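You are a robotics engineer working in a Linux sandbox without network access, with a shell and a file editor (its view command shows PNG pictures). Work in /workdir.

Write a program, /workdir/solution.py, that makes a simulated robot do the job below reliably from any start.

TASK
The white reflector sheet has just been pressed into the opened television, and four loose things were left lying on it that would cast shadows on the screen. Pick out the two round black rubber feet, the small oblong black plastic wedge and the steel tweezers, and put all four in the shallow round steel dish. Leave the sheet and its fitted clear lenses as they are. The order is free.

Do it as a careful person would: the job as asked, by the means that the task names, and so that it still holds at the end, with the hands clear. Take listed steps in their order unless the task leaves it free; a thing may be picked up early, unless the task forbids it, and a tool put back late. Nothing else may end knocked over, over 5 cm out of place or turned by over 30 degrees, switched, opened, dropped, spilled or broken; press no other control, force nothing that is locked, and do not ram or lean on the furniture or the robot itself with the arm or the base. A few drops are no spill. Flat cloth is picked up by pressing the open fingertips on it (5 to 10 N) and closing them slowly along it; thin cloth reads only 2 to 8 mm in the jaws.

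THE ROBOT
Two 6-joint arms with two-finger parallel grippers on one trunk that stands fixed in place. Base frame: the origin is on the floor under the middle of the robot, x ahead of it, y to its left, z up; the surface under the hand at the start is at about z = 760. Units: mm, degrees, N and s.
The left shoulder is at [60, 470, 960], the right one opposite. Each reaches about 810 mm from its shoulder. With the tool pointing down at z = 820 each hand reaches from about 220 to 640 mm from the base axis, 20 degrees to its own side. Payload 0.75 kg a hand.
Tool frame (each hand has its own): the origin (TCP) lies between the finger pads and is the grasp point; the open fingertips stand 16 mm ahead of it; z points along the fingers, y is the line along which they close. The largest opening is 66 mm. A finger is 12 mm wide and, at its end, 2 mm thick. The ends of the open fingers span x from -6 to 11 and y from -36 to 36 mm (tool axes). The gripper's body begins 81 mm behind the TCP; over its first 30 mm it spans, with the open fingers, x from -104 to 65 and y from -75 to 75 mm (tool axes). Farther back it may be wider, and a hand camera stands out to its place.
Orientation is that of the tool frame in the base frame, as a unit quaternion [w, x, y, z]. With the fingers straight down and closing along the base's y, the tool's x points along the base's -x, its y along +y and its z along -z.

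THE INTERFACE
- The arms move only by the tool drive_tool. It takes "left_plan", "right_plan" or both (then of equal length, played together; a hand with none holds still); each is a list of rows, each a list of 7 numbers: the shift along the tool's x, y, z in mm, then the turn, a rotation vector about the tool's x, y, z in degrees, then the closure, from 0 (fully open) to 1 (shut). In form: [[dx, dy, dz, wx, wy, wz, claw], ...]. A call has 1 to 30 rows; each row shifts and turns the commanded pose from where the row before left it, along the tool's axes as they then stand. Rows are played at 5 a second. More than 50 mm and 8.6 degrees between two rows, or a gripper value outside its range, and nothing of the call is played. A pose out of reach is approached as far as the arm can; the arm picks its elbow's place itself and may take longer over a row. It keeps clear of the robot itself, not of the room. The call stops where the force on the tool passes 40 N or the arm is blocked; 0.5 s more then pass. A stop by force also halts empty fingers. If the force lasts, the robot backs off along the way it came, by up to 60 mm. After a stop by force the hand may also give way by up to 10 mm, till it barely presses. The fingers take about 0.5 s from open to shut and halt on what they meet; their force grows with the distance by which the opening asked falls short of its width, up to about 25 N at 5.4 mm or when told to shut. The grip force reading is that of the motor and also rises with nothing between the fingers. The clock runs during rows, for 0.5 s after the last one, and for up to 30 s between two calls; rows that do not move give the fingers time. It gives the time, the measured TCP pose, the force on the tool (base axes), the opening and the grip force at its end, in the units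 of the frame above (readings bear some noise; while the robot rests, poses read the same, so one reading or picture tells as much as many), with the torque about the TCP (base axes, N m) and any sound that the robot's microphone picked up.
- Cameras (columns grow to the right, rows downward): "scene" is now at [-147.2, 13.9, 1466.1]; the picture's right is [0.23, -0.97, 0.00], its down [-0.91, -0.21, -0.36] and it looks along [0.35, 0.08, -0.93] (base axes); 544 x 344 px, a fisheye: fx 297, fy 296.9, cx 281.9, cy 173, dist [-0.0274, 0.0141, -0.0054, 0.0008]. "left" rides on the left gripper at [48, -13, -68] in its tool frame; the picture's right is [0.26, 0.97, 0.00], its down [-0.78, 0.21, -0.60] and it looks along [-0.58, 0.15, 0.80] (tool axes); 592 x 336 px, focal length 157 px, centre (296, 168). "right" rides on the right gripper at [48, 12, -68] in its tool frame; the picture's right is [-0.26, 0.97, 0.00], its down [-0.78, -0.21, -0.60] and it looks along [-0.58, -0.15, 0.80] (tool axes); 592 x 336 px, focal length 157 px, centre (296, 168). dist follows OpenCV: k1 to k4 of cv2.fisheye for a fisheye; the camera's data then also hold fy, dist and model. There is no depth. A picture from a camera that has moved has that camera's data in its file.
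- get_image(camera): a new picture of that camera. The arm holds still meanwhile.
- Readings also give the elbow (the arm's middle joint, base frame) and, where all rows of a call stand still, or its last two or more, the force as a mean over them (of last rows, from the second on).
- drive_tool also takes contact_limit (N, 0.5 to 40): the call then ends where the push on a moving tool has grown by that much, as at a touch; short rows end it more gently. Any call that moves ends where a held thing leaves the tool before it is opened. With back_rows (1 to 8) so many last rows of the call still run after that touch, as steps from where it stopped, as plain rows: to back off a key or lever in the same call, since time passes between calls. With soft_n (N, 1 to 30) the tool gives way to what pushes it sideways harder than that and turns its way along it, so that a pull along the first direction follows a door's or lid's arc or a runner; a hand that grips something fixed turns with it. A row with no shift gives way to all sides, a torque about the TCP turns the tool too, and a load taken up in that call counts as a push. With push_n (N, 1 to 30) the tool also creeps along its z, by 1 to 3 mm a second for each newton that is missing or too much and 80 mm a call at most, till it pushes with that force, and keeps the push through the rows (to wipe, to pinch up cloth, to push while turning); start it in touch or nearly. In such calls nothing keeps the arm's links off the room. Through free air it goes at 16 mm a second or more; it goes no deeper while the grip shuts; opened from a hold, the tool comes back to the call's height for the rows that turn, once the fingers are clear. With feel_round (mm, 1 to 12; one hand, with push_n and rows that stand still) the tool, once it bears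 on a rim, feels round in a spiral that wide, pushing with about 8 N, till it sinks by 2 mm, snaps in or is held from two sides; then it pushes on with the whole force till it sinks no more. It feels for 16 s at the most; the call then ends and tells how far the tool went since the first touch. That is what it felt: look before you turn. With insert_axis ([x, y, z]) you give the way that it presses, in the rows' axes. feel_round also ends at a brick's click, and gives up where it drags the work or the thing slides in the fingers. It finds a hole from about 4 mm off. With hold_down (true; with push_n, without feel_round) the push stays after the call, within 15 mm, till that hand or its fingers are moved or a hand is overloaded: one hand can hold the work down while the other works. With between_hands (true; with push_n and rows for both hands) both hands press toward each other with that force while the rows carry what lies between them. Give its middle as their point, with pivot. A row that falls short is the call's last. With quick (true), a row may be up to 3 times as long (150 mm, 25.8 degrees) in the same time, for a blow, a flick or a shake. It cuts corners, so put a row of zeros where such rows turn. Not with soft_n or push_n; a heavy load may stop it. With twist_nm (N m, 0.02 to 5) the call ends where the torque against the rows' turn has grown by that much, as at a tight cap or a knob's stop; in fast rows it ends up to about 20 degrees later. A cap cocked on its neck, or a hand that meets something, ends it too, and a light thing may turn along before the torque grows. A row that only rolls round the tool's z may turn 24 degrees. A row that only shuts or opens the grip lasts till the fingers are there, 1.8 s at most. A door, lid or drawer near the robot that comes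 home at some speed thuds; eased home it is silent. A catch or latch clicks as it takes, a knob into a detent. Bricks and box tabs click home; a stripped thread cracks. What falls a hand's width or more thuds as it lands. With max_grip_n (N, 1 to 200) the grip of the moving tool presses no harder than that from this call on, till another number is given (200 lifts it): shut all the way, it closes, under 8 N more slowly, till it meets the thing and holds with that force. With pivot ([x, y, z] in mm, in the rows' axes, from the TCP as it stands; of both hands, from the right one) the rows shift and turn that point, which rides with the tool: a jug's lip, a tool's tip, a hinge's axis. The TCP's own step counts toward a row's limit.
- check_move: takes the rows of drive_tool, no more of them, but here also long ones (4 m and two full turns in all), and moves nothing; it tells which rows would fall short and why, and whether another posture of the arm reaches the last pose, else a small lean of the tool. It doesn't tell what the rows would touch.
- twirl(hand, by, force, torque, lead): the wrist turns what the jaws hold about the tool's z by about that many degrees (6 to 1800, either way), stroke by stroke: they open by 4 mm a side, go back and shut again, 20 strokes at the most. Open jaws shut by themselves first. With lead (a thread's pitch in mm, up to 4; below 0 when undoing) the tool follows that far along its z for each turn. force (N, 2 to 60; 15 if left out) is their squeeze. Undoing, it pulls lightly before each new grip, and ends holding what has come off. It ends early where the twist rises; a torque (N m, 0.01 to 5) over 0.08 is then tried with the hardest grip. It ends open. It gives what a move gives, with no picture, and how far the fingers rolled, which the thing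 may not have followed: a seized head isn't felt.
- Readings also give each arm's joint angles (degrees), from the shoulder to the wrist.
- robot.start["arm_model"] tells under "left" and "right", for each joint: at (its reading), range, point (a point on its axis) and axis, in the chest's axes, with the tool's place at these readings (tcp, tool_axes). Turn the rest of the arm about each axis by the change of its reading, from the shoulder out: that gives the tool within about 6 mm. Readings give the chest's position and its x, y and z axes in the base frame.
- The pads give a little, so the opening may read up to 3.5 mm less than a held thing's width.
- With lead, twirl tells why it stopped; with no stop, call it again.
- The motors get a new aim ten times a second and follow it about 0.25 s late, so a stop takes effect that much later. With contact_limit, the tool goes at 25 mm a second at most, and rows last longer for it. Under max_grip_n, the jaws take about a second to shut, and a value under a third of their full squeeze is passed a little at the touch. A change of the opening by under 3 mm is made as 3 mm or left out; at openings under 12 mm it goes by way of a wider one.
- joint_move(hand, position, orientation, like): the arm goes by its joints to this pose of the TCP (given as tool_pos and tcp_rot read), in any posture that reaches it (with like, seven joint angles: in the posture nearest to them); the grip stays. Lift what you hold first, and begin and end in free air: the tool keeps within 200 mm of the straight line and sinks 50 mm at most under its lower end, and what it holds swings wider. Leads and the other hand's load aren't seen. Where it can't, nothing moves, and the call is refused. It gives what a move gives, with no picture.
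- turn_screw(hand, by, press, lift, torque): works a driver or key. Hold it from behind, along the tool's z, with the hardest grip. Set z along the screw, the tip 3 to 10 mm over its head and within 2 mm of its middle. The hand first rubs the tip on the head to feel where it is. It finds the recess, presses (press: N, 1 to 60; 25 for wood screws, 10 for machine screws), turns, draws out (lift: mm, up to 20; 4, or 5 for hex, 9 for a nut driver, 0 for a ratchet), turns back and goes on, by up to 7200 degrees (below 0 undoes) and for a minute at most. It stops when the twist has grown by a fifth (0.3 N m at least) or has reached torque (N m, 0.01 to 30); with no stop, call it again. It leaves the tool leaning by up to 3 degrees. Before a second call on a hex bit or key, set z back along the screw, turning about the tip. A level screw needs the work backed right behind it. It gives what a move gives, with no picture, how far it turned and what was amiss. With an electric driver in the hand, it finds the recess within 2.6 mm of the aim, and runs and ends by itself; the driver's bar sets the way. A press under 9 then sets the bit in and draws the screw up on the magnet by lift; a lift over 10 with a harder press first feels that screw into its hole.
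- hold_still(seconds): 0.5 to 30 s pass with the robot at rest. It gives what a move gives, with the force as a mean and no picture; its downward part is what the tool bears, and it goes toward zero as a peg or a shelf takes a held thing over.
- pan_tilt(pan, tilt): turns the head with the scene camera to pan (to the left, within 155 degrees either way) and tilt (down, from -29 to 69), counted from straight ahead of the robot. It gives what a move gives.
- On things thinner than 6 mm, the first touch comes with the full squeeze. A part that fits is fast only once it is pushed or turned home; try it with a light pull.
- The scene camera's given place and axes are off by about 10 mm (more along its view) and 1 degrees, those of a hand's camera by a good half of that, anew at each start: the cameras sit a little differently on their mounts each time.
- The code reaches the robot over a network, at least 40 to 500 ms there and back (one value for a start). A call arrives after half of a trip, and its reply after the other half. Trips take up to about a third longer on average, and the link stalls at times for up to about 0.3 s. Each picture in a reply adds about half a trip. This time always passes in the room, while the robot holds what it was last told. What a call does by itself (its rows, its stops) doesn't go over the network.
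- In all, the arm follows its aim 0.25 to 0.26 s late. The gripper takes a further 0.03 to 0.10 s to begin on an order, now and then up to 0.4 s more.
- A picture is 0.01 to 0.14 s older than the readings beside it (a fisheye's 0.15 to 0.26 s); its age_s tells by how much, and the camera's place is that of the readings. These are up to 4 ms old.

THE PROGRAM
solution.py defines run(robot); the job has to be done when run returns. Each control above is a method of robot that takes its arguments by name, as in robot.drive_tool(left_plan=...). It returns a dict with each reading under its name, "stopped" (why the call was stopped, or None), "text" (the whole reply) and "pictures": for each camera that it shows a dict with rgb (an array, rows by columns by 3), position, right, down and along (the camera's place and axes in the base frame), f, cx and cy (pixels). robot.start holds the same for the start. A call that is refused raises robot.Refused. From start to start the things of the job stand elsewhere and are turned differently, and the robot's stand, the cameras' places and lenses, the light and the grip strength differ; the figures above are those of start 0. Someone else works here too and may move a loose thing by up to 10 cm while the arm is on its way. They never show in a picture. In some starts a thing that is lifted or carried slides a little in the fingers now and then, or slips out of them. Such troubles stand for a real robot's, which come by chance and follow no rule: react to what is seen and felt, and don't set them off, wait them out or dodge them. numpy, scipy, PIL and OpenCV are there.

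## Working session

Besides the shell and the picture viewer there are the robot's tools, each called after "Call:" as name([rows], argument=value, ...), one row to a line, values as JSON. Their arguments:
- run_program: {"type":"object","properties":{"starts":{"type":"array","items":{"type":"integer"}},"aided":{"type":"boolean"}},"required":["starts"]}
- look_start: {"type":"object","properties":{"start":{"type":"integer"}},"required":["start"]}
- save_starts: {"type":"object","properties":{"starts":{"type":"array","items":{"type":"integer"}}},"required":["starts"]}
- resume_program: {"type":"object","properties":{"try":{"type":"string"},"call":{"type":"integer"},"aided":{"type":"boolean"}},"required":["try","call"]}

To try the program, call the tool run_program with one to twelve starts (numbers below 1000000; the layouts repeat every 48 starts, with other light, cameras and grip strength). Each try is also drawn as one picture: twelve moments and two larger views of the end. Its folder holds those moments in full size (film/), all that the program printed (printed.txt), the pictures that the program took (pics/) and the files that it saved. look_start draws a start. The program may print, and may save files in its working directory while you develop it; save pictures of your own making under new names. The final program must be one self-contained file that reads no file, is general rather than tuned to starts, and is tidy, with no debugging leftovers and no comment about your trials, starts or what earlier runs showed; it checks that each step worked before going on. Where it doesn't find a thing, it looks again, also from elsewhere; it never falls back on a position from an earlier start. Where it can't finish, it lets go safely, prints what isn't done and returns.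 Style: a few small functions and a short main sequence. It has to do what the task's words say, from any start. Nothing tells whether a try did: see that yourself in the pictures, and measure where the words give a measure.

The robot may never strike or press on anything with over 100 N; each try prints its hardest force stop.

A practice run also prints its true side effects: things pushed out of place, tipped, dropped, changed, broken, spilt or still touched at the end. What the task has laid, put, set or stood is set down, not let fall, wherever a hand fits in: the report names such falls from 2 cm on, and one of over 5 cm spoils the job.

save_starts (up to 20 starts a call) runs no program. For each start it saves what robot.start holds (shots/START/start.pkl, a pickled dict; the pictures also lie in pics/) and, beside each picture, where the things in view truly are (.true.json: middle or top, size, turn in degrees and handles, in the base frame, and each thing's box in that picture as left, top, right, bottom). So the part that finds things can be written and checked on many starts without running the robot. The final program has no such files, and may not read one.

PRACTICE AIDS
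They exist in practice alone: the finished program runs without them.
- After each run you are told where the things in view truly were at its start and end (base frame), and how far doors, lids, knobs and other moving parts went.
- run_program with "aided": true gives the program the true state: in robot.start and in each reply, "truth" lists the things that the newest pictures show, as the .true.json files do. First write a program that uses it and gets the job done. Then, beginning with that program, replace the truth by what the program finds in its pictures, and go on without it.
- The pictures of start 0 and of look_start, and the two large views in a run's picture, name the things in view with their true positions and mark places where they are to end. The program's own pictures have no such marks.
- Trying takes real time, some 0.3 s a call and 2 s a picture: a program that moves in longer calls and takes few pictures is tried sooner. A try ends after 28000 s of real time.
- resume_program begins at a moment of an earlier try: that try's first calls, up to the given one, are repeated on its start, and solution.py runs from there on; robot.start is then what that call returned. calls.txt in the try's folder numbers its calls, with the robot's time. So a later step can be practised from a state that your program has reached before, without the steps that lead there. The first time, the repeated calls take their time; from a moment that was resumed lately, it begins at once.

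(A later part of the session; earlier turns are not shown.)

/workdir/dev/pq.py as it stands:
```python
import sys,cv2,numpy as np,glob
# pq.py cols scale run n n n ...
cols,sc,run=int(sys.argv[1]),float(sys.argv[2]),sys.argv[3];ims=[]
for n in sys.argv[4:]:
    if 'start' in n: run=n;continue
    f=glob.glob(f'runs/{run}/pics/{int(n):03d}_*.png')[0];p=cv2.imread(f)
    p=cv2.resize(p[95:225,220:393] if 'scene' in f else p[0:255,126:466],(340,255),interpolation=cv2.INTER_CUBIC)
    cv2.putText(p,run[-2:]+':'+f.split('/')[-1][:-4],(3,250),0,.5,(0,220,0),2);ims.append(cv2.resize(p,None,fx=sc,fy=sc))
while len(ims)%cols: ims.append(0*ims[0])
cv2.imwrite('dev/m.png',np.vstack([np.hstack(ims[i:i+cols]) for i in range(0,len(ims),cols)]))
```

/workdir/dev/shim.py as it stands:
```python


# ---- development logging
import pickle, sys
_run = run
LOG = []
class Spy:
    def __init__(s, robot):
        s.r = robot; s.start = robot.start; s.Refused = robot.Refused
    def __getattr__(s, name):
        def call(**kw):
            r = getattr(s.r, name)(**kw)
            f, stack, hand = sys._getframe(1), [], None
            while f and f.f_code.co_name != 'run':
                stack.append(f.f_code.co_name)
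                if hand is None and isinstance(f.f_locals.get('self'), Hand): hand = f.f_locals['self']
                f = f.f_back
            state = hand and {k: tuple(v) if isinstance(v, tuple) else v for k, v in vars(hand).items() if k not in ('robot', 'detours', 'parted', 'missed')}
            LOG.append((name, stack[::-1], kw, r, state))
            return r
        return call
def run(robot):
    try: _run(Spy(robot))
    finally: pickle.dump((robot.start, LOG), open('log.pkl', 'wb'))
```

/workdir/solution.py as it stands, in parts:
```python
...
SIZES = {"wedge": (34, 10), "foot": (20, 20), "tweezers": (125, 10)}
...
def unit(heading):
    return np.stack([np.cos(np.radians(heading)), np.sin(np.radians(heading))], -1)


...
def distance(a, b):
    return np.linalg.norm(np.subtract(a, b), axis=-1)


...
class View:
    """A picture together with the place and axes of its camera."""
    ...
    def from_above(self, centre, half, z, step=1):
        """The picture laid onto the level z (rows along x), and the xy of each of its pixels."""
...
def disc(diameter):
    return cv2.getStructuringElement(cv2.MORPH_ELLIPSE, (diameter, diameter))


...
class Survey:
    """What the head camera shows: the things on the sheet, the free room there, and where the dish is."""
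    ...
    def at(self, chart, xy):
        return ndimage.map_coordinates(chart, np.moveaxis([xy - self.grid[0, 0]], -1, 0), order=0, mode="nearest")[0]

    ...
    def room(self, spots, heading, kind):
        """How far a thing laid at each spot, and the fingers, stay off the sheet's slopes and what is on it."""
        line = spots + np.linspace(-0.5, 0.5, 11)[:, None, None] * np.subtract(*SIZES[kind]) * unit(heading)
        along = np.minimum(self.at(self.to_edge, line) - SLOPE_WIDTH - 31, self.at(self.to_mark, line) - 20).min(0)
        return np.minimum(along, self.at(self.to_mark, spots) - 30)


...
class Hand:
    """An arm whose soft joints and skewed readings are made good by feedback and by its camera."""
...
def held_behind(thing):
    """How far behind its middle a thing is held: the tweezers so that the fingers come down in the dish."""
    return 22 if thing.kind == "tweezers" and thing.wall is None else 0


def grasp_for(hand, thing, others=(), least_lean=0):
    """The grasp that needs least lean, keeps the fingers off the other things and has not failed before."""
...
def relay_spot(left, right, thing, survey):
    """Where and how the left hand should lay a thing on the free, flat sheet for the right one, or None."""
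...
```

View /workdir/dev/m_retry.png

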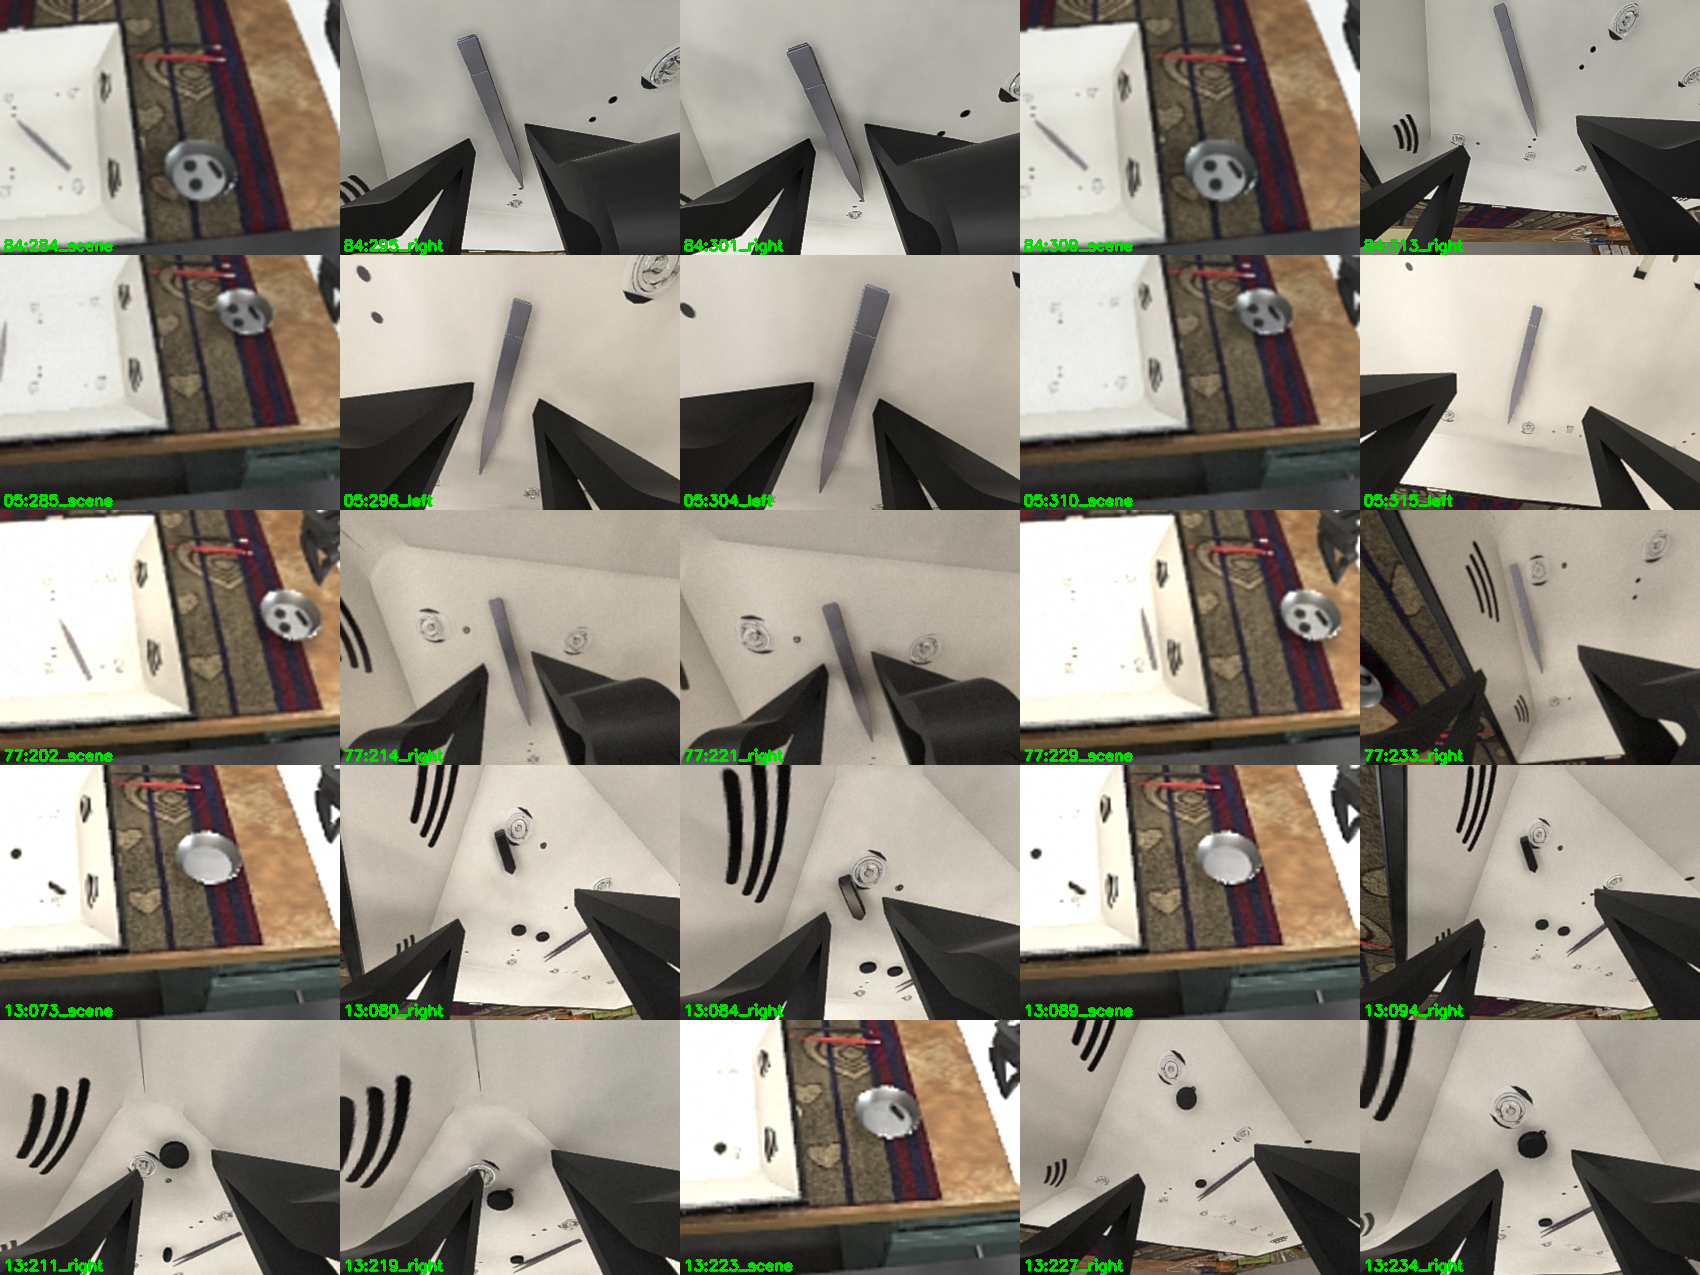

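```bash
cd /workdir && python dev/pq.py 4 1.2 041_start313 137 149 157 177 181 183 188 195 211 219 223 227 234 242 250 256 && cp dev/m.png dev/m_313.png; sed -n '178,232p' runs/041_start313/calls.txt | tr '\n' ';'
```

```text
178 219.4 s drive_tool;179 220.2 s drive_tool;180 221.1 s drive_tool;181 222.0 s drive_tool;182 222.9 s drive_tool;183 223.8 s drive_tool;184 223.9 s get_image;185 224.9 s drive_tool;186 225.7 s drive_tool;187 227.6 s drive_tool;188 229.4 s drive_tool;189 231.3 s drive_tool;190 232.1 s drive_tool;191 232.3 s get_image;192 233.3 s drive_tool;193 234.7 s drive_tool;194 237.6 s drive_tool;195 237.7 s get_image;196 240.6 s drive_tool;197 240.8 s get_image;198 244.4 s drive_tool;199 244.5 s get_image;200 245.7 s drive_tool;201 245.8 s get_image;202 247.3 s drive_tool;203 248.2 s drive_tool;204 249.0 s drive_tool;205 249.8 s drive_tool;206 250.0 s get_image;207 250.9 s drive_tool;208 251.8 s drive_tool;209 253.7 s drive_tool;210 255.5 s drive_tool;211 257.3 s drive_tool;212 258.2 s drive_tool;213 258.3 s get_image;214 259.3 s drive_tool;215 260.6 s drive_tool;216 261.6 s drive_tool;217 262.5 s drive_tool;218 263.3 s drive_tool;219 264.2 s drive_tool;220 264.3 s get_image;221 265.3 s drive_tool;222 266.1 s drive_tool;223 268.0 s drive_tool;224 269.8 s drive_tool;225 270.7 s drive_tool;226 270.9 s get_image;227 272.9 s drive_tool;228 274.7 s drive_tool;229 276.6 s drive_tool;230 277.4 s drive_tool;231 279.2 s drive_tool;232 280.3 s drive_tool;
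```

View /workdir/dev/m_313.png

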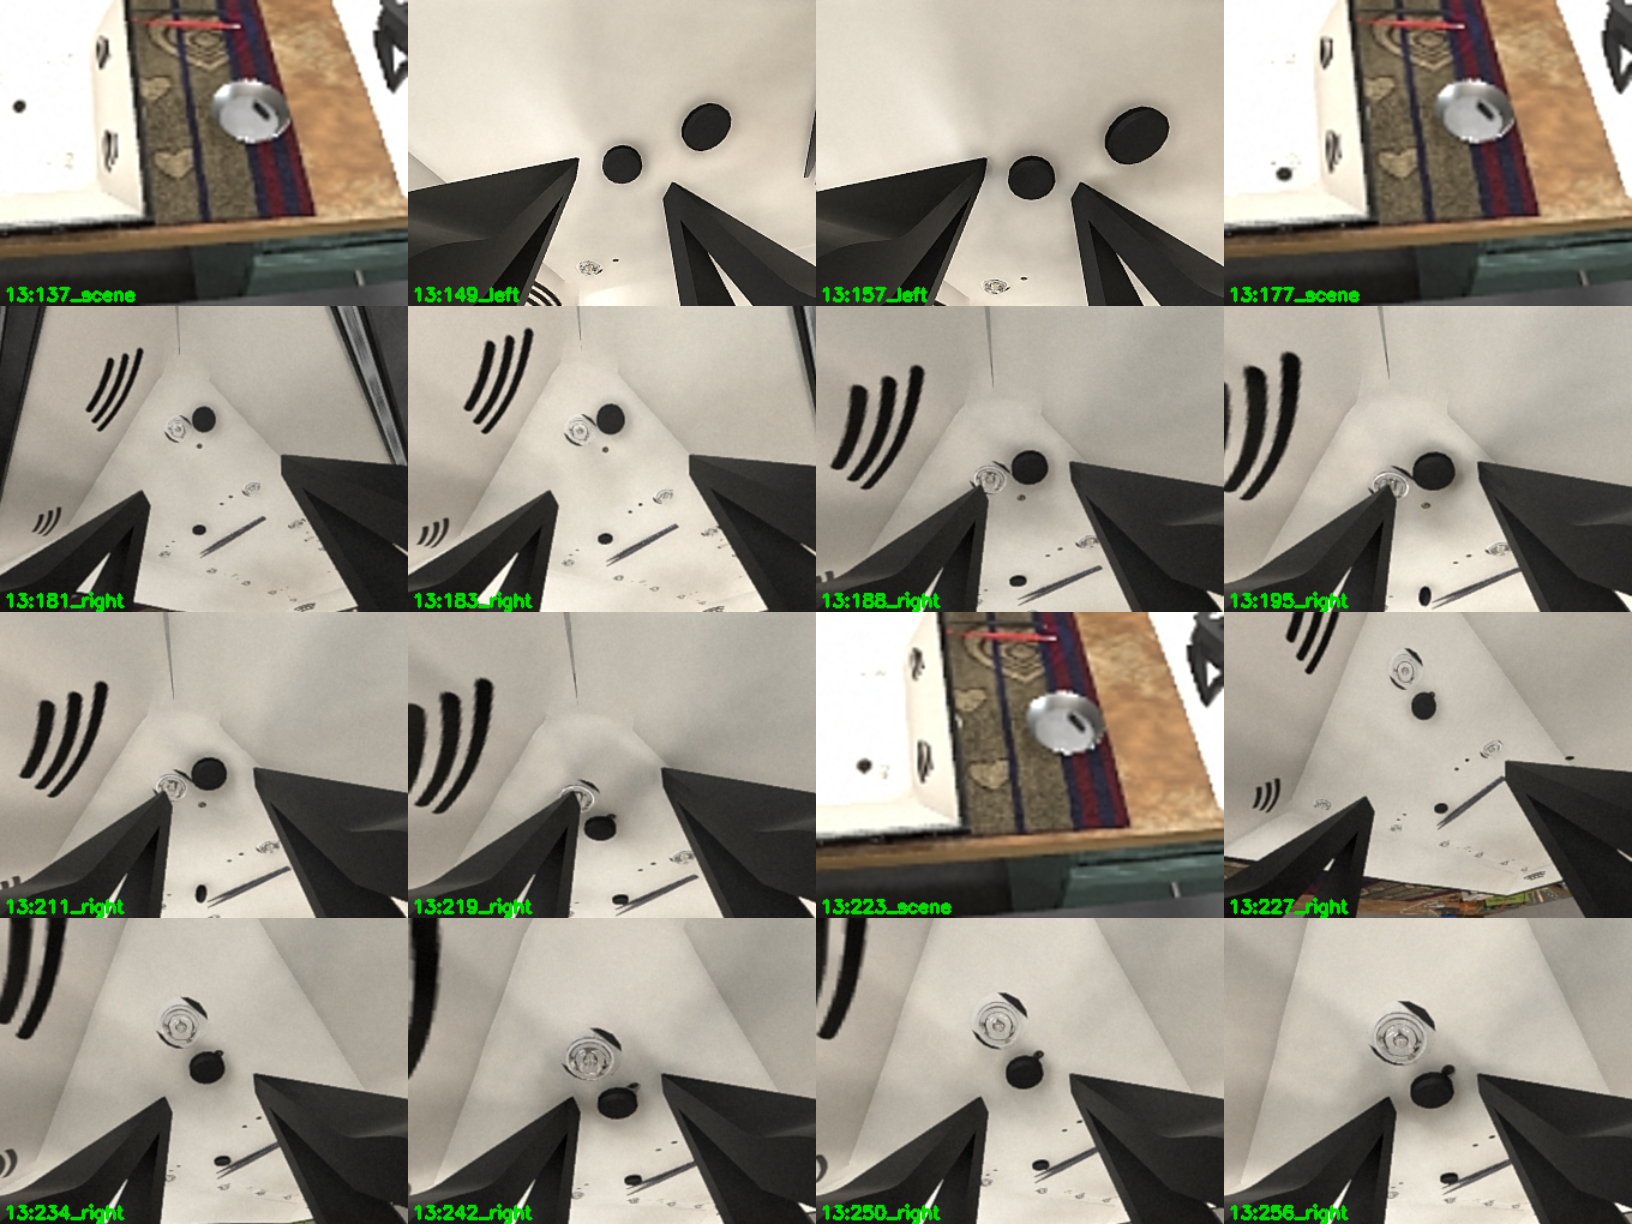

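```bash
cd /workdir && ls -ld --time-style=full-iso runs/04* runs/033* | awk '{print $7,$9}' | head -40; ls dev; ls runs/041_start313/pics | head -12; cat runs/041_start313/pics/005_scene.json; ls shots | wc -l; cat dev/build.sh
```

```text
09:03:56.685285251 runs/033_start36
08:54:53.177265387 runs/033_start37
09:11:43.481302312 runs/033_start38
09:05:42.685289126 runs/033_start39
09:00:48.329278367 runs/033_start40
09:09:29.889297430 runs/033_start41
09:40:37.017365672 runs/033_start42
09:06:55.257291778 runs/033_start43
09:08:00.169294150 runs/033_start44
09:01:04.081278943 runs/033_start45
08:56:25.109268747 runs/033_start46
09:09:33.653297567 runs/033_start47
11:39:18.985625974 runs/040_start42
12:07:41.933688215 runs/041_start1001
12:06:22.553685314 runs/041_start105
12:07:40.053688147 runs/041_start12345
12:01:53.629675485 runs/041_start2024
12:04:20.165680841 runs/041_start212
11:52:52.165655695 runs/041_start3077
12:09:54.645693066 runs/041_start313
12:01:48.241675288 runs/041_start4500
11:57:07.865665041 runs/041_start54321
11:59:16.341669736 runs/041_start7777
12:06:10.901684888 runs/041_start84
12:02:50.153677551 runs/041_start90
V.pkl
V2.pkl
ba.py
ba2.py
build.sh
build_slip.sh
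cal.pkl
cams.py
common.py
dishes.pkl
ends.py
exp_drop.py
exp_slip.py
exp_stray.py
explore_base.py
full.py
j.py
kin.py
layouts.py
lg.py
m.png
m1.png
m_313.png
m_retry.png
m_small.png
mk_dishes.py
montage.py
mp.py
mq.py
old_scores.py
open.pkl
p1.py
p1_b.py
p1_c.py
p1_d.py
p1_old.py
p2.py
p2_b.py
p2_c.py
p2_d.py
p2_mid.py
p2_old.py
pinch_base.py
pq.py
right_0.png
right_1.png
scene_0.png
scene_1.png
shim.py
solution_032.py
stats.pkl
strays.pkl
t.py
t_along.py
t_bare.py
t_bare2.py
t_cal.py
t_calv.py
t_count.py
t_dish.py
t_fit.py
t_ground.py
t_jump.py
t_miss.py
t_open.py
t_relay.py
t_rise.py
t_scene.py
t_sight.py
t_stats.py
t_stray.py
t_strayset.py
t_sum.py
t_surveys.py
t_thr.py
trk.sh
v_fp.py
v_grey.py
v_sight.py
v_stray.py
v_survey.py
v_tips.py
z.png
000_left.json
000_left.png
000_right.json
000_right.png
000_scene.json
000_scene.png
005_scene.json
005_scene.png
007_right.json
007_right.png
010_right.json
010_right.png
{"position": [-126.8, -7.0, 1483.1], "right": [-0.0875, -0.9962, 0.0], "down": [-0.8174, 0.0718, -0.5716], "along": [0.5694, -0.05, -0.8206], "f": 297.0, "cx": 281.9, "cy": 173.0, "fy": 296.9, "dist": [-0.0274, 0.0141, -0.0054, 0.0008], "model": "fisheye", "age_s": 0.248}24
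cd /workdir; cat dev/p1.py dev/p2.py > dev/full.py
if [ "$1" = final ]; then cp dev/full.py solution.py; else cat dev/full.py dev/shim.py > solution.py; fi
python3 -c "import ast;ast.parse(open('/workdir/solution.py').read())"
```

```bash
cd /workdir && cat > dev/marks.py <<'E'
import sys,glob,json,cv2,numpy as np
sys.path.insert(0,'.')
import solution as S
def load(f):
    d=json.load(open(f[:-4]+'.json')); p={k:(np.array(v) if isinstance(v,list) else v) for k,v in d.items()}
    p['rgb']=cv2.imread(f)[...,::-1].copy(); return p
if __name__=='__main__':
    seen=set()
    for r in sorted(glob.glob('runs/*_start*')):
        P=sorted(glob.glob(r+'/pics/*scene.png'))
        s=r.split('start')[1]
        if len(P)<3 or s in seen: continue
        seen.add(s)
        im=cv2.imread(P[1])[...,::-1]
        g=im.mean(-1); m=g>np.percentile(g,88)
        print(r,np.median(im[m],axis=0),round(float((im[m].max(-1)>=254).mean()),2))
E
python dev/marks.py
```

```text
runs/003_start0 [238. 241. 238.] 0.03
runs/004_start1 [255. 242. 224.] 0.93
runs/004_start14 [252. 248. 233.] 0.39
runs/004_start7 [254. 254. 248.] 0.54
runs/007_start2 [253. 233. 217.] 0.44
runs/007_start3 [255. 255. 243.] 0.96
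runs/007_start4 [228. 224. 213.] 0.0
runs/018_start5 [243. 241. 233.] 0.27
runs/022_start20 [234. 229. 216.] 0.06
runs/022_start9 [233. 224. 215.] 0.0
runs/023_start10 [250. 248. 238.] 0.37
runs/023_start11 [255. 252. 248.] 0.69
runs/023_start12 [251. 235. 216.] 0.42
runs/023_start13 [255. 255. 250.] 0.88
runs/023_start15 [228. 223. 215.] 0.0
runs/023_start6 [233. 236. 227.] 0.0
runs/023_start8 [242. 234. 225.] 0.02
runs/026_start16 [237. 233. 225.] 0.0
runs/026_start17 [255. 253. 240.] 0.84
runs/026_start18 [253. 251. 232.] 0.47
runs/027_start19 [249. 239. 223.] 0.19
runs/027_start21 [254. 253. 244.] 0.67
runs/027_start22 [252. 254. 253.] 0.55
runs/027_start23 [243. 240. 230.] 0.28
runs/031_start24 [236. 231. 222.] 0.0
runs/031_start25 [255. 254. 241.] 0.83
runs/031_start26 [245. 230. 211.] 0.3
runs/031_start27 [235. 228. 217.] 0.14
runs/031_start28 [244. 235. 222.] 0.14
runs/031_start29 [248. 246. 241.] 0.4
runs/032_start30 [255. 246. 228.] 0.88
runs/032_start31 [229. 223. 207.] 0.0
runs/032_start32 [232. 220. 209.] 0.0
runs/032_start33 [254. 250. 240.] 0.65
runs/032_start34 [221. 221. 218.] 0.0
runs/032_start35 [251. 247. 236.] 0.19
runs/033_start36 [255. 255. 254.] 0.91
runs/033_start37 [255. 255. 245.] 0.92
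runs/033_start38 [205. 205. 194.] 0.0
runs/033_start39 [228. 236. 225.] 0.08
runs/033_start40 [252. 246. 237.] 0.46
runs/033_start41 [254. 245. 229.] 0.52
runs/033_start42 [246. 236. 227.] 0.3
runs/033_start43 [243. 227. 215.] 0.16
runs/033_start44 [233. 235. 228.] 0.14
runs/033_start45 [252. 246. 232.] 0.44
runs/033_start46 [241. 237. 222.] 0.0
runs/033_start47 [248. 244. 234.] 0.29
runs/041_start1001 [255. 253. 239.] 0.87
runs/041_start105 [227. 227. 219.] 0.0
runs/041_start12345 [234. 228. 216.] 0.0
runs/041_start2024 [247. 238. 221.] 0.37
runs/041_start212 [247. 244. 237.] 0.31
runs/041_start3077 [255. 255. 244.] 0.99
runs/041_start313 [255. 255. 255.] 0.98
runs/041_start4500 [238. 240. 232.] 0.11
runs/041_start54321 [255. 255. 253.] 0.98
runs/041_start7777 [255. 255. 254.] 0.94
runs/041_start84 [234. 234. 227.] 0.3
runs/041_start90 [244. 246. 237.] 0.0
```

```bash
cd /workdir && cat > dev/marks2.py <<'E'
import sys,glob,cv2,numpy as np
sys.path.insert(0,'dev');sys.path.insert(0,'.')
import solution as S
from marks import load
ims=[]
for r in sys.argv[1:]:
    f=sorted(glob.glob(f'runs/{r}/pics/*scene.png'))[-1]
    p=load(f); sv=S.Survey(p,np.zeros(2))
    image,grid=S.View(p).from_above((450,90),350,S.SHEET_Z+S.HALF_HEIGHT)
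    crop=lambda a:a[::-1,::-1][150:580,:]
    a=np.uint8(crop(image))[...,::-1].copy()
    b=a.copy(); b[crop(sv.to_mark)==0]=(0,0,255)
    free=crop(sv.room(sv.grid.reshape(-1,2),0,'foot').reshape(sv.grid.shape[:2]))>-8
    b[free]=b[free]*0.6+np.array([0,100,0])
    blue=np.log(cv2.GaussianBlur(image,(0,0),0.8)+4).min(-1)
    c=1-np.exp(-cv2.morphologyEx(blue,cv2.MORPH_BLACKHAT,S.disc(37)))
    c=cv2.cvtColor(np.uint8(np.clip(crop(c)/0.15,0,1)*255),cv2.COLOR_GRAY2BGR)
    cv2.putText(a,r,(5,20),0,.7,(0,200,0),2)
    ims.append(np.hstack([a,b,c]))
o=np.vstack(ims);cv2.imwrite('dev/m.png',cv2.resize(o,None,fx=.72,fy=.72,interpolation=cv2.INTER_AREA))
E
python dev/marks2.py 041_start313 041_start54321 041_start7777 041_start3077 041_start105
```

```text
(no output)
```

View /workdir/dev/m.png

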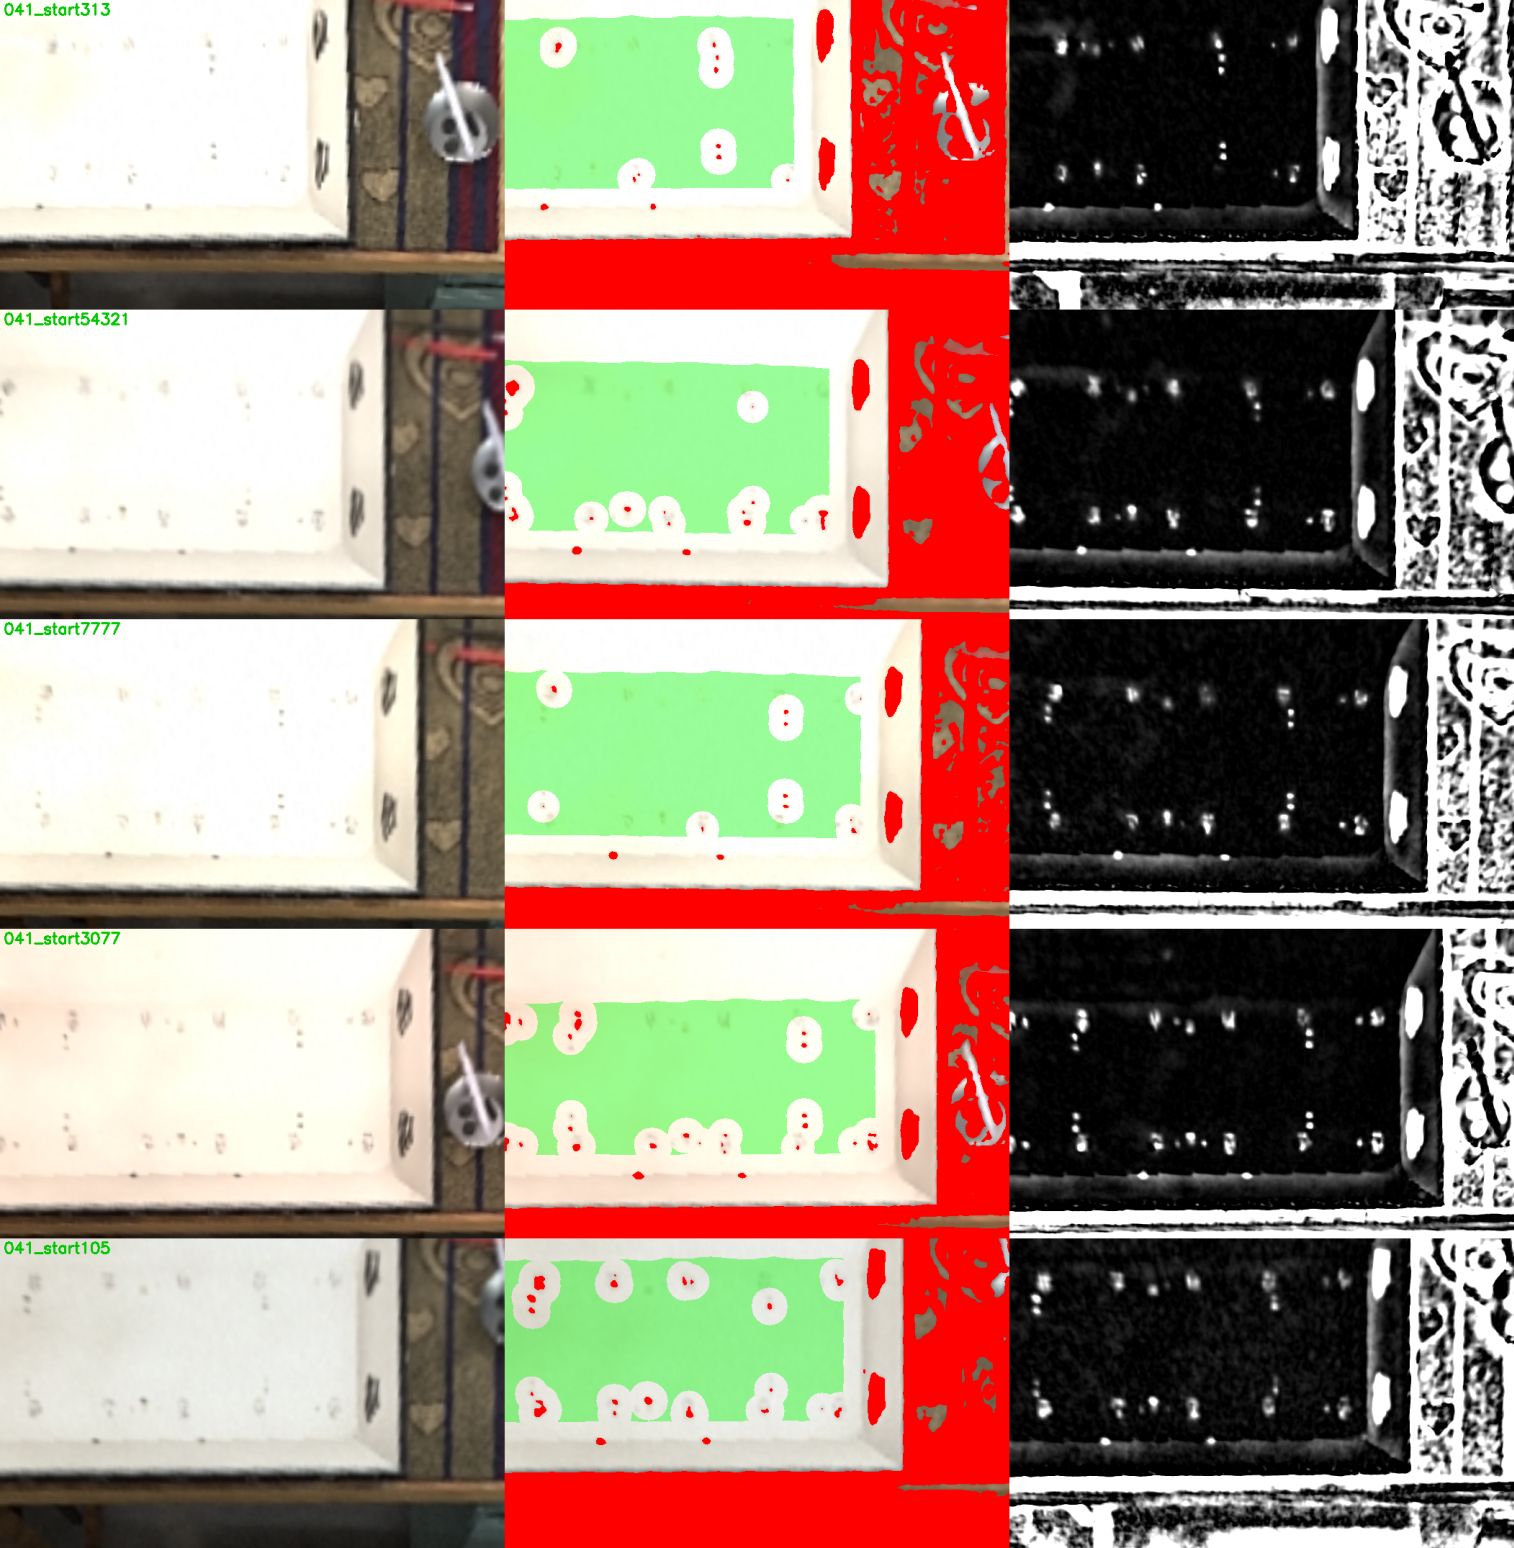

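```bash
cd /workdir && cat > dev/marks3.py <<'E'
import sys,glob,cv2,numpy as np
sys.path.insert(0,'dev');sys.path.insert(0,'.')
import solution as S
from scipy import ndimage
from marks import load
ims=[]
for r in sorted(glob.glob('runs/03[123]_start*')+glob.glob('runs/041_start*')):
    f=sorted(glob.glob(f'{r}/pics/*scene.png'))[-1]
    p=load(f); sv=S.Survey(p,np.zeros(2))
    image,grid=S.View(p).from_above((450,90),350,S.SHEET_Z+S.HALF_HEIGHT)
    logs=np.log(cv2.GaussianBlur(image,(0,0),2.5)+4).min(-1)
    c=cv2.morphologyEx(logs,cv2.MORPH_BLACKHAT,S.disc(37))
    flat=sv.to_edge>78
    mid=sv.to_edge>145
    pk=(c==ndimage.maximum_filter(c,35))&flat
    v=np.sort(c[pk])[::-1]
    print(r[5:],'mid p50/p99/max %.3f %.3f %.3f'%(np.median(c[mid]),np.percentile(c[mid],99),c[mid].max()),np.round(v[:20]*100).astype(int))
    rows=np.flatnonzero((sv.to_edge>0).any(1)); r0=(rows[0]+rows[-1])//2
    r0=int(np.clip(r0,150,550))
    crop=lambda a:a[r0-150:r0+150][::-1,::-1]
    b=np.uint8(crop(image))[...,::-1].copy()
    b[crop(c)>0.03]=(255,160,0); b[crop(c)>0.045]=(0,0,255)
    cv2.putText(b,r[5:],(5,25),0,.9,(0,200,0),2); ims.append(cv2.resize(b,None,fx=.55,fy=.55,interpolation=cv2.INTER_AREA))
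while len(ims)%4: ims.append(0*ims[0])
cv2.imwrite('dev/m.png',np.vstack([np.hstack(ims[i:i+4]) for i in range(0,len(ims),4)]))
E
python dev/marks3.py; cat dev/t_relay.py
```

```text
031_start24 mid p50/p99/max 0.007 0.024 0.033 [31 30 30 28 28 27 24 23 21 20 20 16 15 15 14 14  3  3  3  3]
031_start25 mid p50/p99/max 0.001 0.013 0.053 [27 24 23 23 22 21 20 18 17 16 14 12 12  9  2  2  2  2  1  1]
031_start26 mid p50/p99/max 0.001 0.011 0.020 [23 23 21 18 17 16 14 14 13 12 12 12  3  2  2  2  2  2  2  1]
031_start27 mid p50/p99/max 0.004 0.017 0.024 [28 28 26 25 22 21 21 19 18 17 16 15 15 15 13 10  4  3  3  3]
031_start28 mid p50/p99/max 0.002 0.011 0.018 [30 28 27 27 26 25 24 23 22 20 18 17 16 16 15 15 14  4  3  2]
031_start29 mid p50/p99/max 0.002 0.016 0.212 [39 31 26 23 23 22 22 22 20 19 19 17 17 16 15  3  2  2  2  2]
032_start30 mid p50/p99/max 0.001 0.012 0.018 [35 33 27 24 23 21 21 17 16 14 14 14 14 13  2  2  2  2  2  1]
032_start31 mid p50/p99/max 0.006 0.025 0.047 [23 22 21 20 19 19 19 18 18 18 14 14 13 13 10  4  3  3  3  3]
032_start32 mid p50/p99/max 0.005 0.022 0.028 [31 27 26 23 23 22 21 18 18 16 16 16 16 16 15 14 14 14 11  4]
032_start33 mid p50/p99/max 0.004 0.019 0.218 [27 24 23 22 19 19 19 19 17 17 16 16 14 10  3  3  2  2  2  2]
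032_start34 mid p50/p99/max 0.002 0.012 0.013 [32 27 26 26 24 22 20 20 19 19 18 16 16 14 13 12  2  2  1  1]
032_start35 mid p50/p99/max 0.005 0.019 0.025 [23 22 20 20 20 19 19 19 17 17 17 17 16 15 14 13 11  8  3  3]
033_start36 mid p50/p99/max 0.003 0.016 0.022 [28 19 17 17 16 14 13 13 12 10  9  8  8  3  3  2  2  2  2  2]
033_start37 mid p50/p99/max 0.002 0.012 0.016 [22 21 21 21 20 19 19 17 17 16 16 15 15 15 13 12 12  2  2  2]
033_start38 mid p50/p99/max 0.005 0.021 0.104 [25 23 22 22 19 18 18 16 16 16 11 10 10  4  4  3  3  3  3  3]
033_start39 mid p50/p99/max 0.001 0.014 0.085 [37 31 31 30 27 26 26 24 24 23 22 19 18 18 18 17 10  3  2  2]
033_start40 mid p50/p99/max 0.001 0.010 0.019 [22 21 20 20 19 18 17 17 16 15 15 15 13 13 13 12 11 11  3  2]
033_start41 mid p50/p99/max 0.001 0.011 0.016 [20 19 18 18 18 17 17 17 16 15 13 13 13 12  3  3  2  2  2  2]
033_start42 mid p50/p99/max 0.002 0.143 0.438 [44 37 28 28 23 23 23 21 19 18 18 15 15 15 12  9  3  2  2  1]
033_start43 mid p50/p99/max 0.001 0.011 0.018 [22 22 21 20 18 18 17 17 16 16 15 14 14 14 13 12  9  4  2  2]
033_start44 mid p50/p99/max 0.001 0.012 0.094 [27 27 26 24 22 21 21 21 21 21 19 18 18 14 12  8  2  2  2  2]
033_start45 mid p50/p99/max 0.006 0.024 0.029 [29 27 26 26 25 25 22 19 19 19 18 18 15 15 15 13 13  4  3  3]
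033_start46 mid p50/p99/max 0.001 0.011 0.054 [28 27 23 23 22 21 20 19 19 19 19 18 16 16 15 15 15 12  4  3]
033_start47 mid p50/p99/max 0.005 0.021 0.240 [34 29 28 27 25 23 21 20 16 15 15 14 13  5  3  3  3  3  3  3]
041_start1001 mid p50/p99/max 0.000 0.007 0.068 [40 30 25 24 21 21 21 21 18 17 14 12  3  2  2  2  1  1  1  1]
041_start105 mid p50/p99/max 0.003 0.014 0.017 [28 21 19 17 14 13 12 12 12 12 11 11  9  9  8  7  2  2  2  2]
041_start12345 mid p50/p99/max 0.003 0.018 0.023 [23 22 21 21 20 18 17 17 16 14 14 13 13 10  7  3  3  3  2  2]
041_start2024 mid p50/p99/max 0.003 0.018 0.029 [33 28 25 23 22 21 20 19 19 19 18 17 15 15 14 12  8  4  3  3]
041_start212 mid p50/p99/max 0.001 0.013 0.017 [23 23 22 22 21 21 20 15 15  2  2  2  2  1  1  1  1  1  1  1]
041_start3077 mid p50/p99/max 0.001 0.009 0.013 [34 27 26 21 19 19 18 17 17 16 16 16 16 15 14 13 13 13  8  3]
041_start313 mid p50/p99/max 0.001 0.017 0.090 [22 18 16 16 15 14 13 10 10  9  8  5  5  2  2  2  1  1  1  1]
041_start4500 mid p50/p99/max 0.004 0.020 0.024 [32 31 28 27 26 24 24 24 20 18 15 14 13  9  6  4  3  3  2  2]
041_start54321 mid p50/p99/max 0.001 0.009 0.043 [27 24 19 19 18 16 15 14 13 13 12 12 12 11 10  9  3  1  1  1]
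041_start7777 mid p50/p99/max 0.002 0.012 0.018 [22 19 19 18 18 15 14 13 11 11 11 10 10  8  6  2  2  2  2  1]
041_start84 mid p50/p99/max 0.002 0.013 0.016 [31 23 22 21 20 20 19 15 15 14 13 12 12 12 11  9  2  2  2  1]
041_start90 mid p50/p99/max 0.001 0.010 0.037 [27 26 22 22 20 17 17 16 16 15 14 13 13 12 11 11 10  2  2  1]
import sys,pickle,json;sys.path.insert(0,'dev');from full import *
np.set_printoptions(precision=0,suppress=True,linewidth=200)
class R: pass
for s in map(int,sys.argv[1:]):
    st=pickle.load(open(f'shots/{s}/start.pkl','rb'));S=Survey(st['pictures']['scene'],[0,0])
    T=json.load(open(f'shots/{s}/pics/000_scene.true.json'))['things']
    k,tw=[(t['name'].split()[-1],t['centre']) for t in T if t['name'] in('steel tweezers','black plastic wedge')][0]
    S=Survey(st['pictures']['scene'],tw[:2]-[t for t in S.things if t.kind==k][0].xy)
    r=R();r.start=st;l,rt=Hand(r,'left'),Hand(r,'right');out=[];free=S.to_mark>0
    for t in sorted(S.things,key=lambda t:t.xy[1]):
        sp=relay_spot(l,rt,t,S);d=grasp_for(rt,t).lean
        o=f'{t.kind[0]}{d:.0f}'
        if sp:
            t2=t._replace(xy=sp.xy+held_behind(t)*unit(sp.heading),heading=None if t.heading is None else sp.heading)
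            o+=f'>L{grasp_for(l,t).lean:.0f} {sp.xy} h{sp.heading} put{sp.lean:.0f} pick{grasp_for(rt,t2).lean:.0f}'
        out.append(o)
        free|=distance(S.grid,t.xy)<24;S.to_mark=ndimage.distance_transform_edt(free)
    print(s,t.xy,' | '.join(out))
```

View /workdir/dev/m.png

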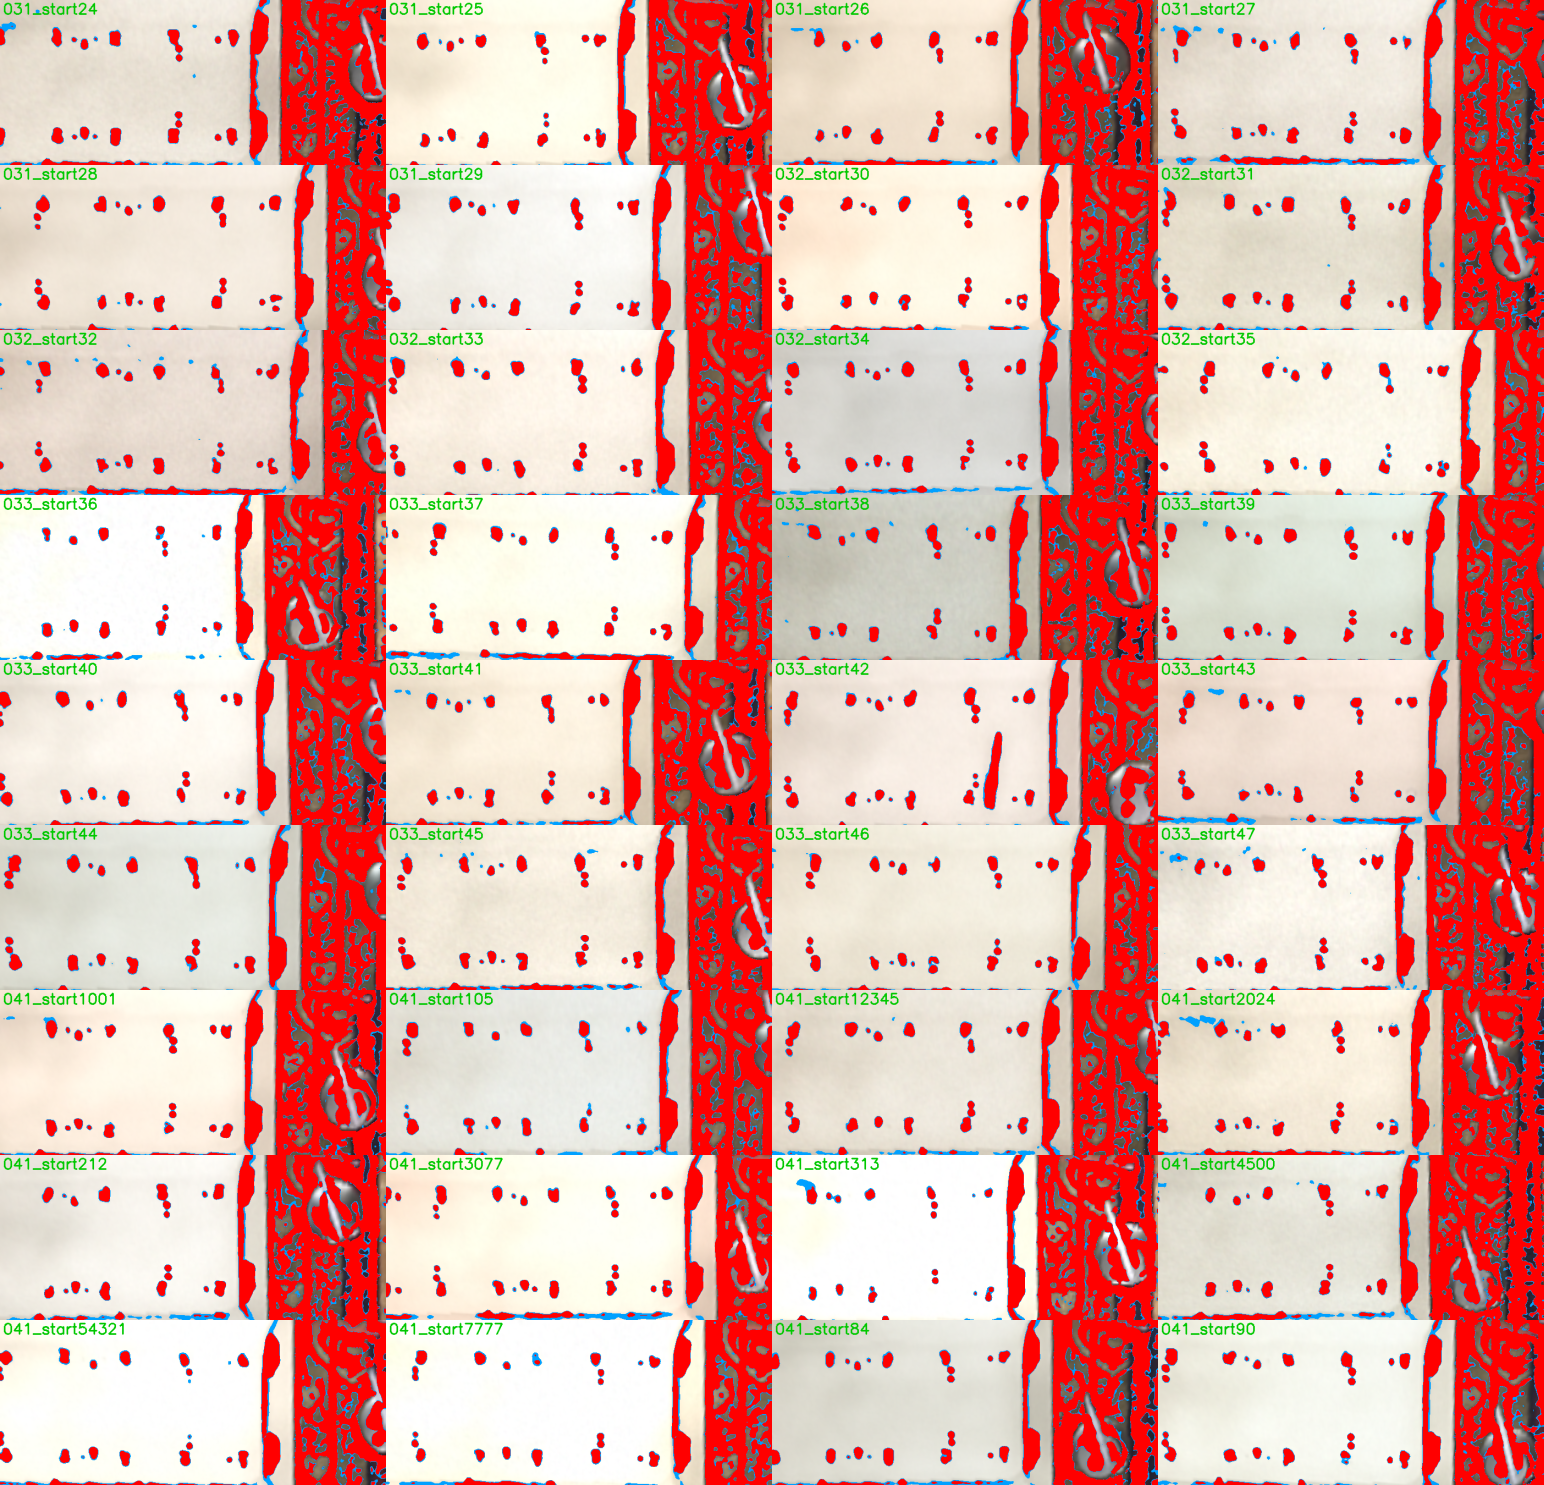

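```bash
cd /workdir && cat > dev/marks4.py <<'E'
import sys,glob,pickle,cv2,numpy as np
sys.path.insert(0,'dev');sys.path.insert(0,'.')
import solution as S
from scipy import ndimage
from marks import load
from multiprocessing import Pool
np.set_printoptions(precision=0,suppress=True,linewidth=200)
class R: pass
r0=R();r0.start=pickle.load(open('shots/0/start.pkl','rb'));l,rt=S.Hand(r0,'left'),S.Hand(r0,'right')
def one(r):
    out=[]
    for f in sorted(glob.glob(f'{r}/pics/*scene.png'))[2:]:
        p=load(f); sv=S.Survey(p,np.zeros(2))
        if not sv.things: continue
        t=min(map(sv.grounded,sv.things),key=lambda t:(t.kind=='tweezers',S.distance(t.xy,rt.shoulder[:2])))
        image,grid=S.View(p).from_above((450,90),350,S.SHEET_Z+S.HALF_HEIGHT)
        c=cv2.morphologyEx(np.log(cv2.GaussianBlur(image,(0,0),2.5)+4).min(-1),cv2.MORPH_BLACKHAT,S.disc(37))
        old=sv.to_mark; new=ndimage.distance_transform_edt(c<0.045)
        res=[]
        for m in (old,new,new+3):
            sv.to_mark=m; sp=S.relay_spot(l,rt,t,sv)
            if not sp: res.append(None);continue
            xy=sp.xy+S.held_behind(t)*S.unit(sp.heading)
            t2=t._replace(xy=xy,heading=None if t.heading is None else sp.heading)
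            line=xy+np.linspace(-.5,.5,11)[:,None]*np.subtract(*S.SIZES[t.kind])*S.unit(sp.heading)
            res.append((*xy,sp.heading,sp.lean,S.grasp_for(rt,t2).lean,sv.at(new,line).min()))
        if any(res): out.append((f[5:],t.kind,S.grasp_for(rt,t).lean,res))
    return out
if __name__=='__main__':
    runs=sorted(glob.glob('runs/03[123]_start*')+glob.glob('runs/041_start*')+glob.glob('runs/02[367]_start*'))
    O=sum(Pool(4).map(one,runs),[]); pickle.dump(O,open('dev/relay_cmp.pkl','wb'))
    print(len(O))
    for k,n in enumerate(('old','new','new+3')):
        A=np.array([o[3][k] for o in O if o[3][k]]); lean=A[:,3:5].max(1)
        print(n,len(A),'lean p50/p90/max',np.percentile(lean,[50,90,100]),'clearance <10/<15/<20',[(A[:,5]<x).sum() for x in (10,15,20)])
    for o in O:
        a,b,c=o[3]
        if not(a and b and c) or max(c[3:5])>max(a[3:5])+3 or a[5]<12: print(o[0].replace('/pics',''),o[1],o[2],*[np.array(x) if x else None for x in o[3]])
E
nproc; time python dev/marks4.py
```

```text
2
150
old 150 lean p50/p90/max [12. 24. 36.] clearance <10/<15/<20 [np.int64(10), np.int64(15), np.int64(49)]
new 150 lean p50/p90/max [12. 25. 38.] clearance <10/<15/<20 [np.int64(0), np.int64(1), np.int64(4)]
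new+3 150 lean p50/p90/max [12. 24. 35.] clearance <10/<15/<20 [np.int64(0), np.int64(1), np.int64(48)]
023_start11/210_scene.png foot 90.0 [382.  64. -20.   0.  15.   7.] [436.  34. -20.   2.  17.  33.] [430.  34. -20.   1.  16.  27.]
023_start8/296_scene.png tweezers 90.0 [406. 106.  40.   0.  25.   3.] [442.  94.  50.   0.  26.  21.] [430. 100.  60.   0.  25.  17.]
027_start19/202_scene.png foot 90.0 [382.  76. -20.   0.  18.  10.] [436.  40. -20.   1.  18.  33.] [430.  40. -20.   0.  17.  27.]
032_start30/020_scene.png wedge 34.0 [400.  28.  60.   0.  10.   5.] [400.  46.  60.   0.  14.  21.] [400.  46.  60.   0.  14.  21.]
032_start30/122_scene.png foot 33.0 [394.  28. -20.   0.   9.  14.] [448.  -8. -30.  14.  10.  32.] [448.  -8. -30.  14.  10.  32.]
032_start30/292_scene.png tweezers 90.0 [448.  46.  30.   2.  17.   4.] [454.  46.  10.   0.  27.  21.] [448.  52.  20.   0.  22.  18.]
033_start36/167_scene.png foot 39.0 [298.  46. -20.   0.   0.   3.] [352.  52. -20.   0.   8.  38.] [340.  46. -20.   0.   5.  26.]
033_start36/251_scene.png tweezers 90.0 [364.  76.  30.   0.  12.   4.] [370.  94.  50.   0.  15.  23.] [370.  94.  50.   0.  15.  23.]
033_start42/343_scene.png tweezers 90.0 [466.  16.   0.  11.  24.  11.] [448. 136.  50.   0.  38.  14.] [466.  16.   0.  11.  24.  11.]
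041_start105/285_scene.png tweezers 90.0 [466.  16.  10.  17.  18.   6.] [466.  34.  10.   8.  25.  22.] [466.  40.  20.  11.  22.  18.]
041_start105/310_scene.png tweezers 90.0 [466.  16.  10.  17.  18.   5.] [466.  34.  10.   8.  25.  21.] [466.  40.  20.  11.  22.  17.]
041_start313/365_scene.png tweezers 90.0 [436.  94.  50.   0.  25.   1.] [466. 100.  60.   0.  31.  20.] [466. 100.  50.   0.  31.  18.]
041_start7777/156_scene.png tweezers 90.0 [406.  16.  30.   0.   3.   8.] [412.  10.  10.   0.   4.  20.] [412.  10.  10.   0.   4.  20.]
real	3m42.825s
user	7m11.704s
sys	0m4.881s
```

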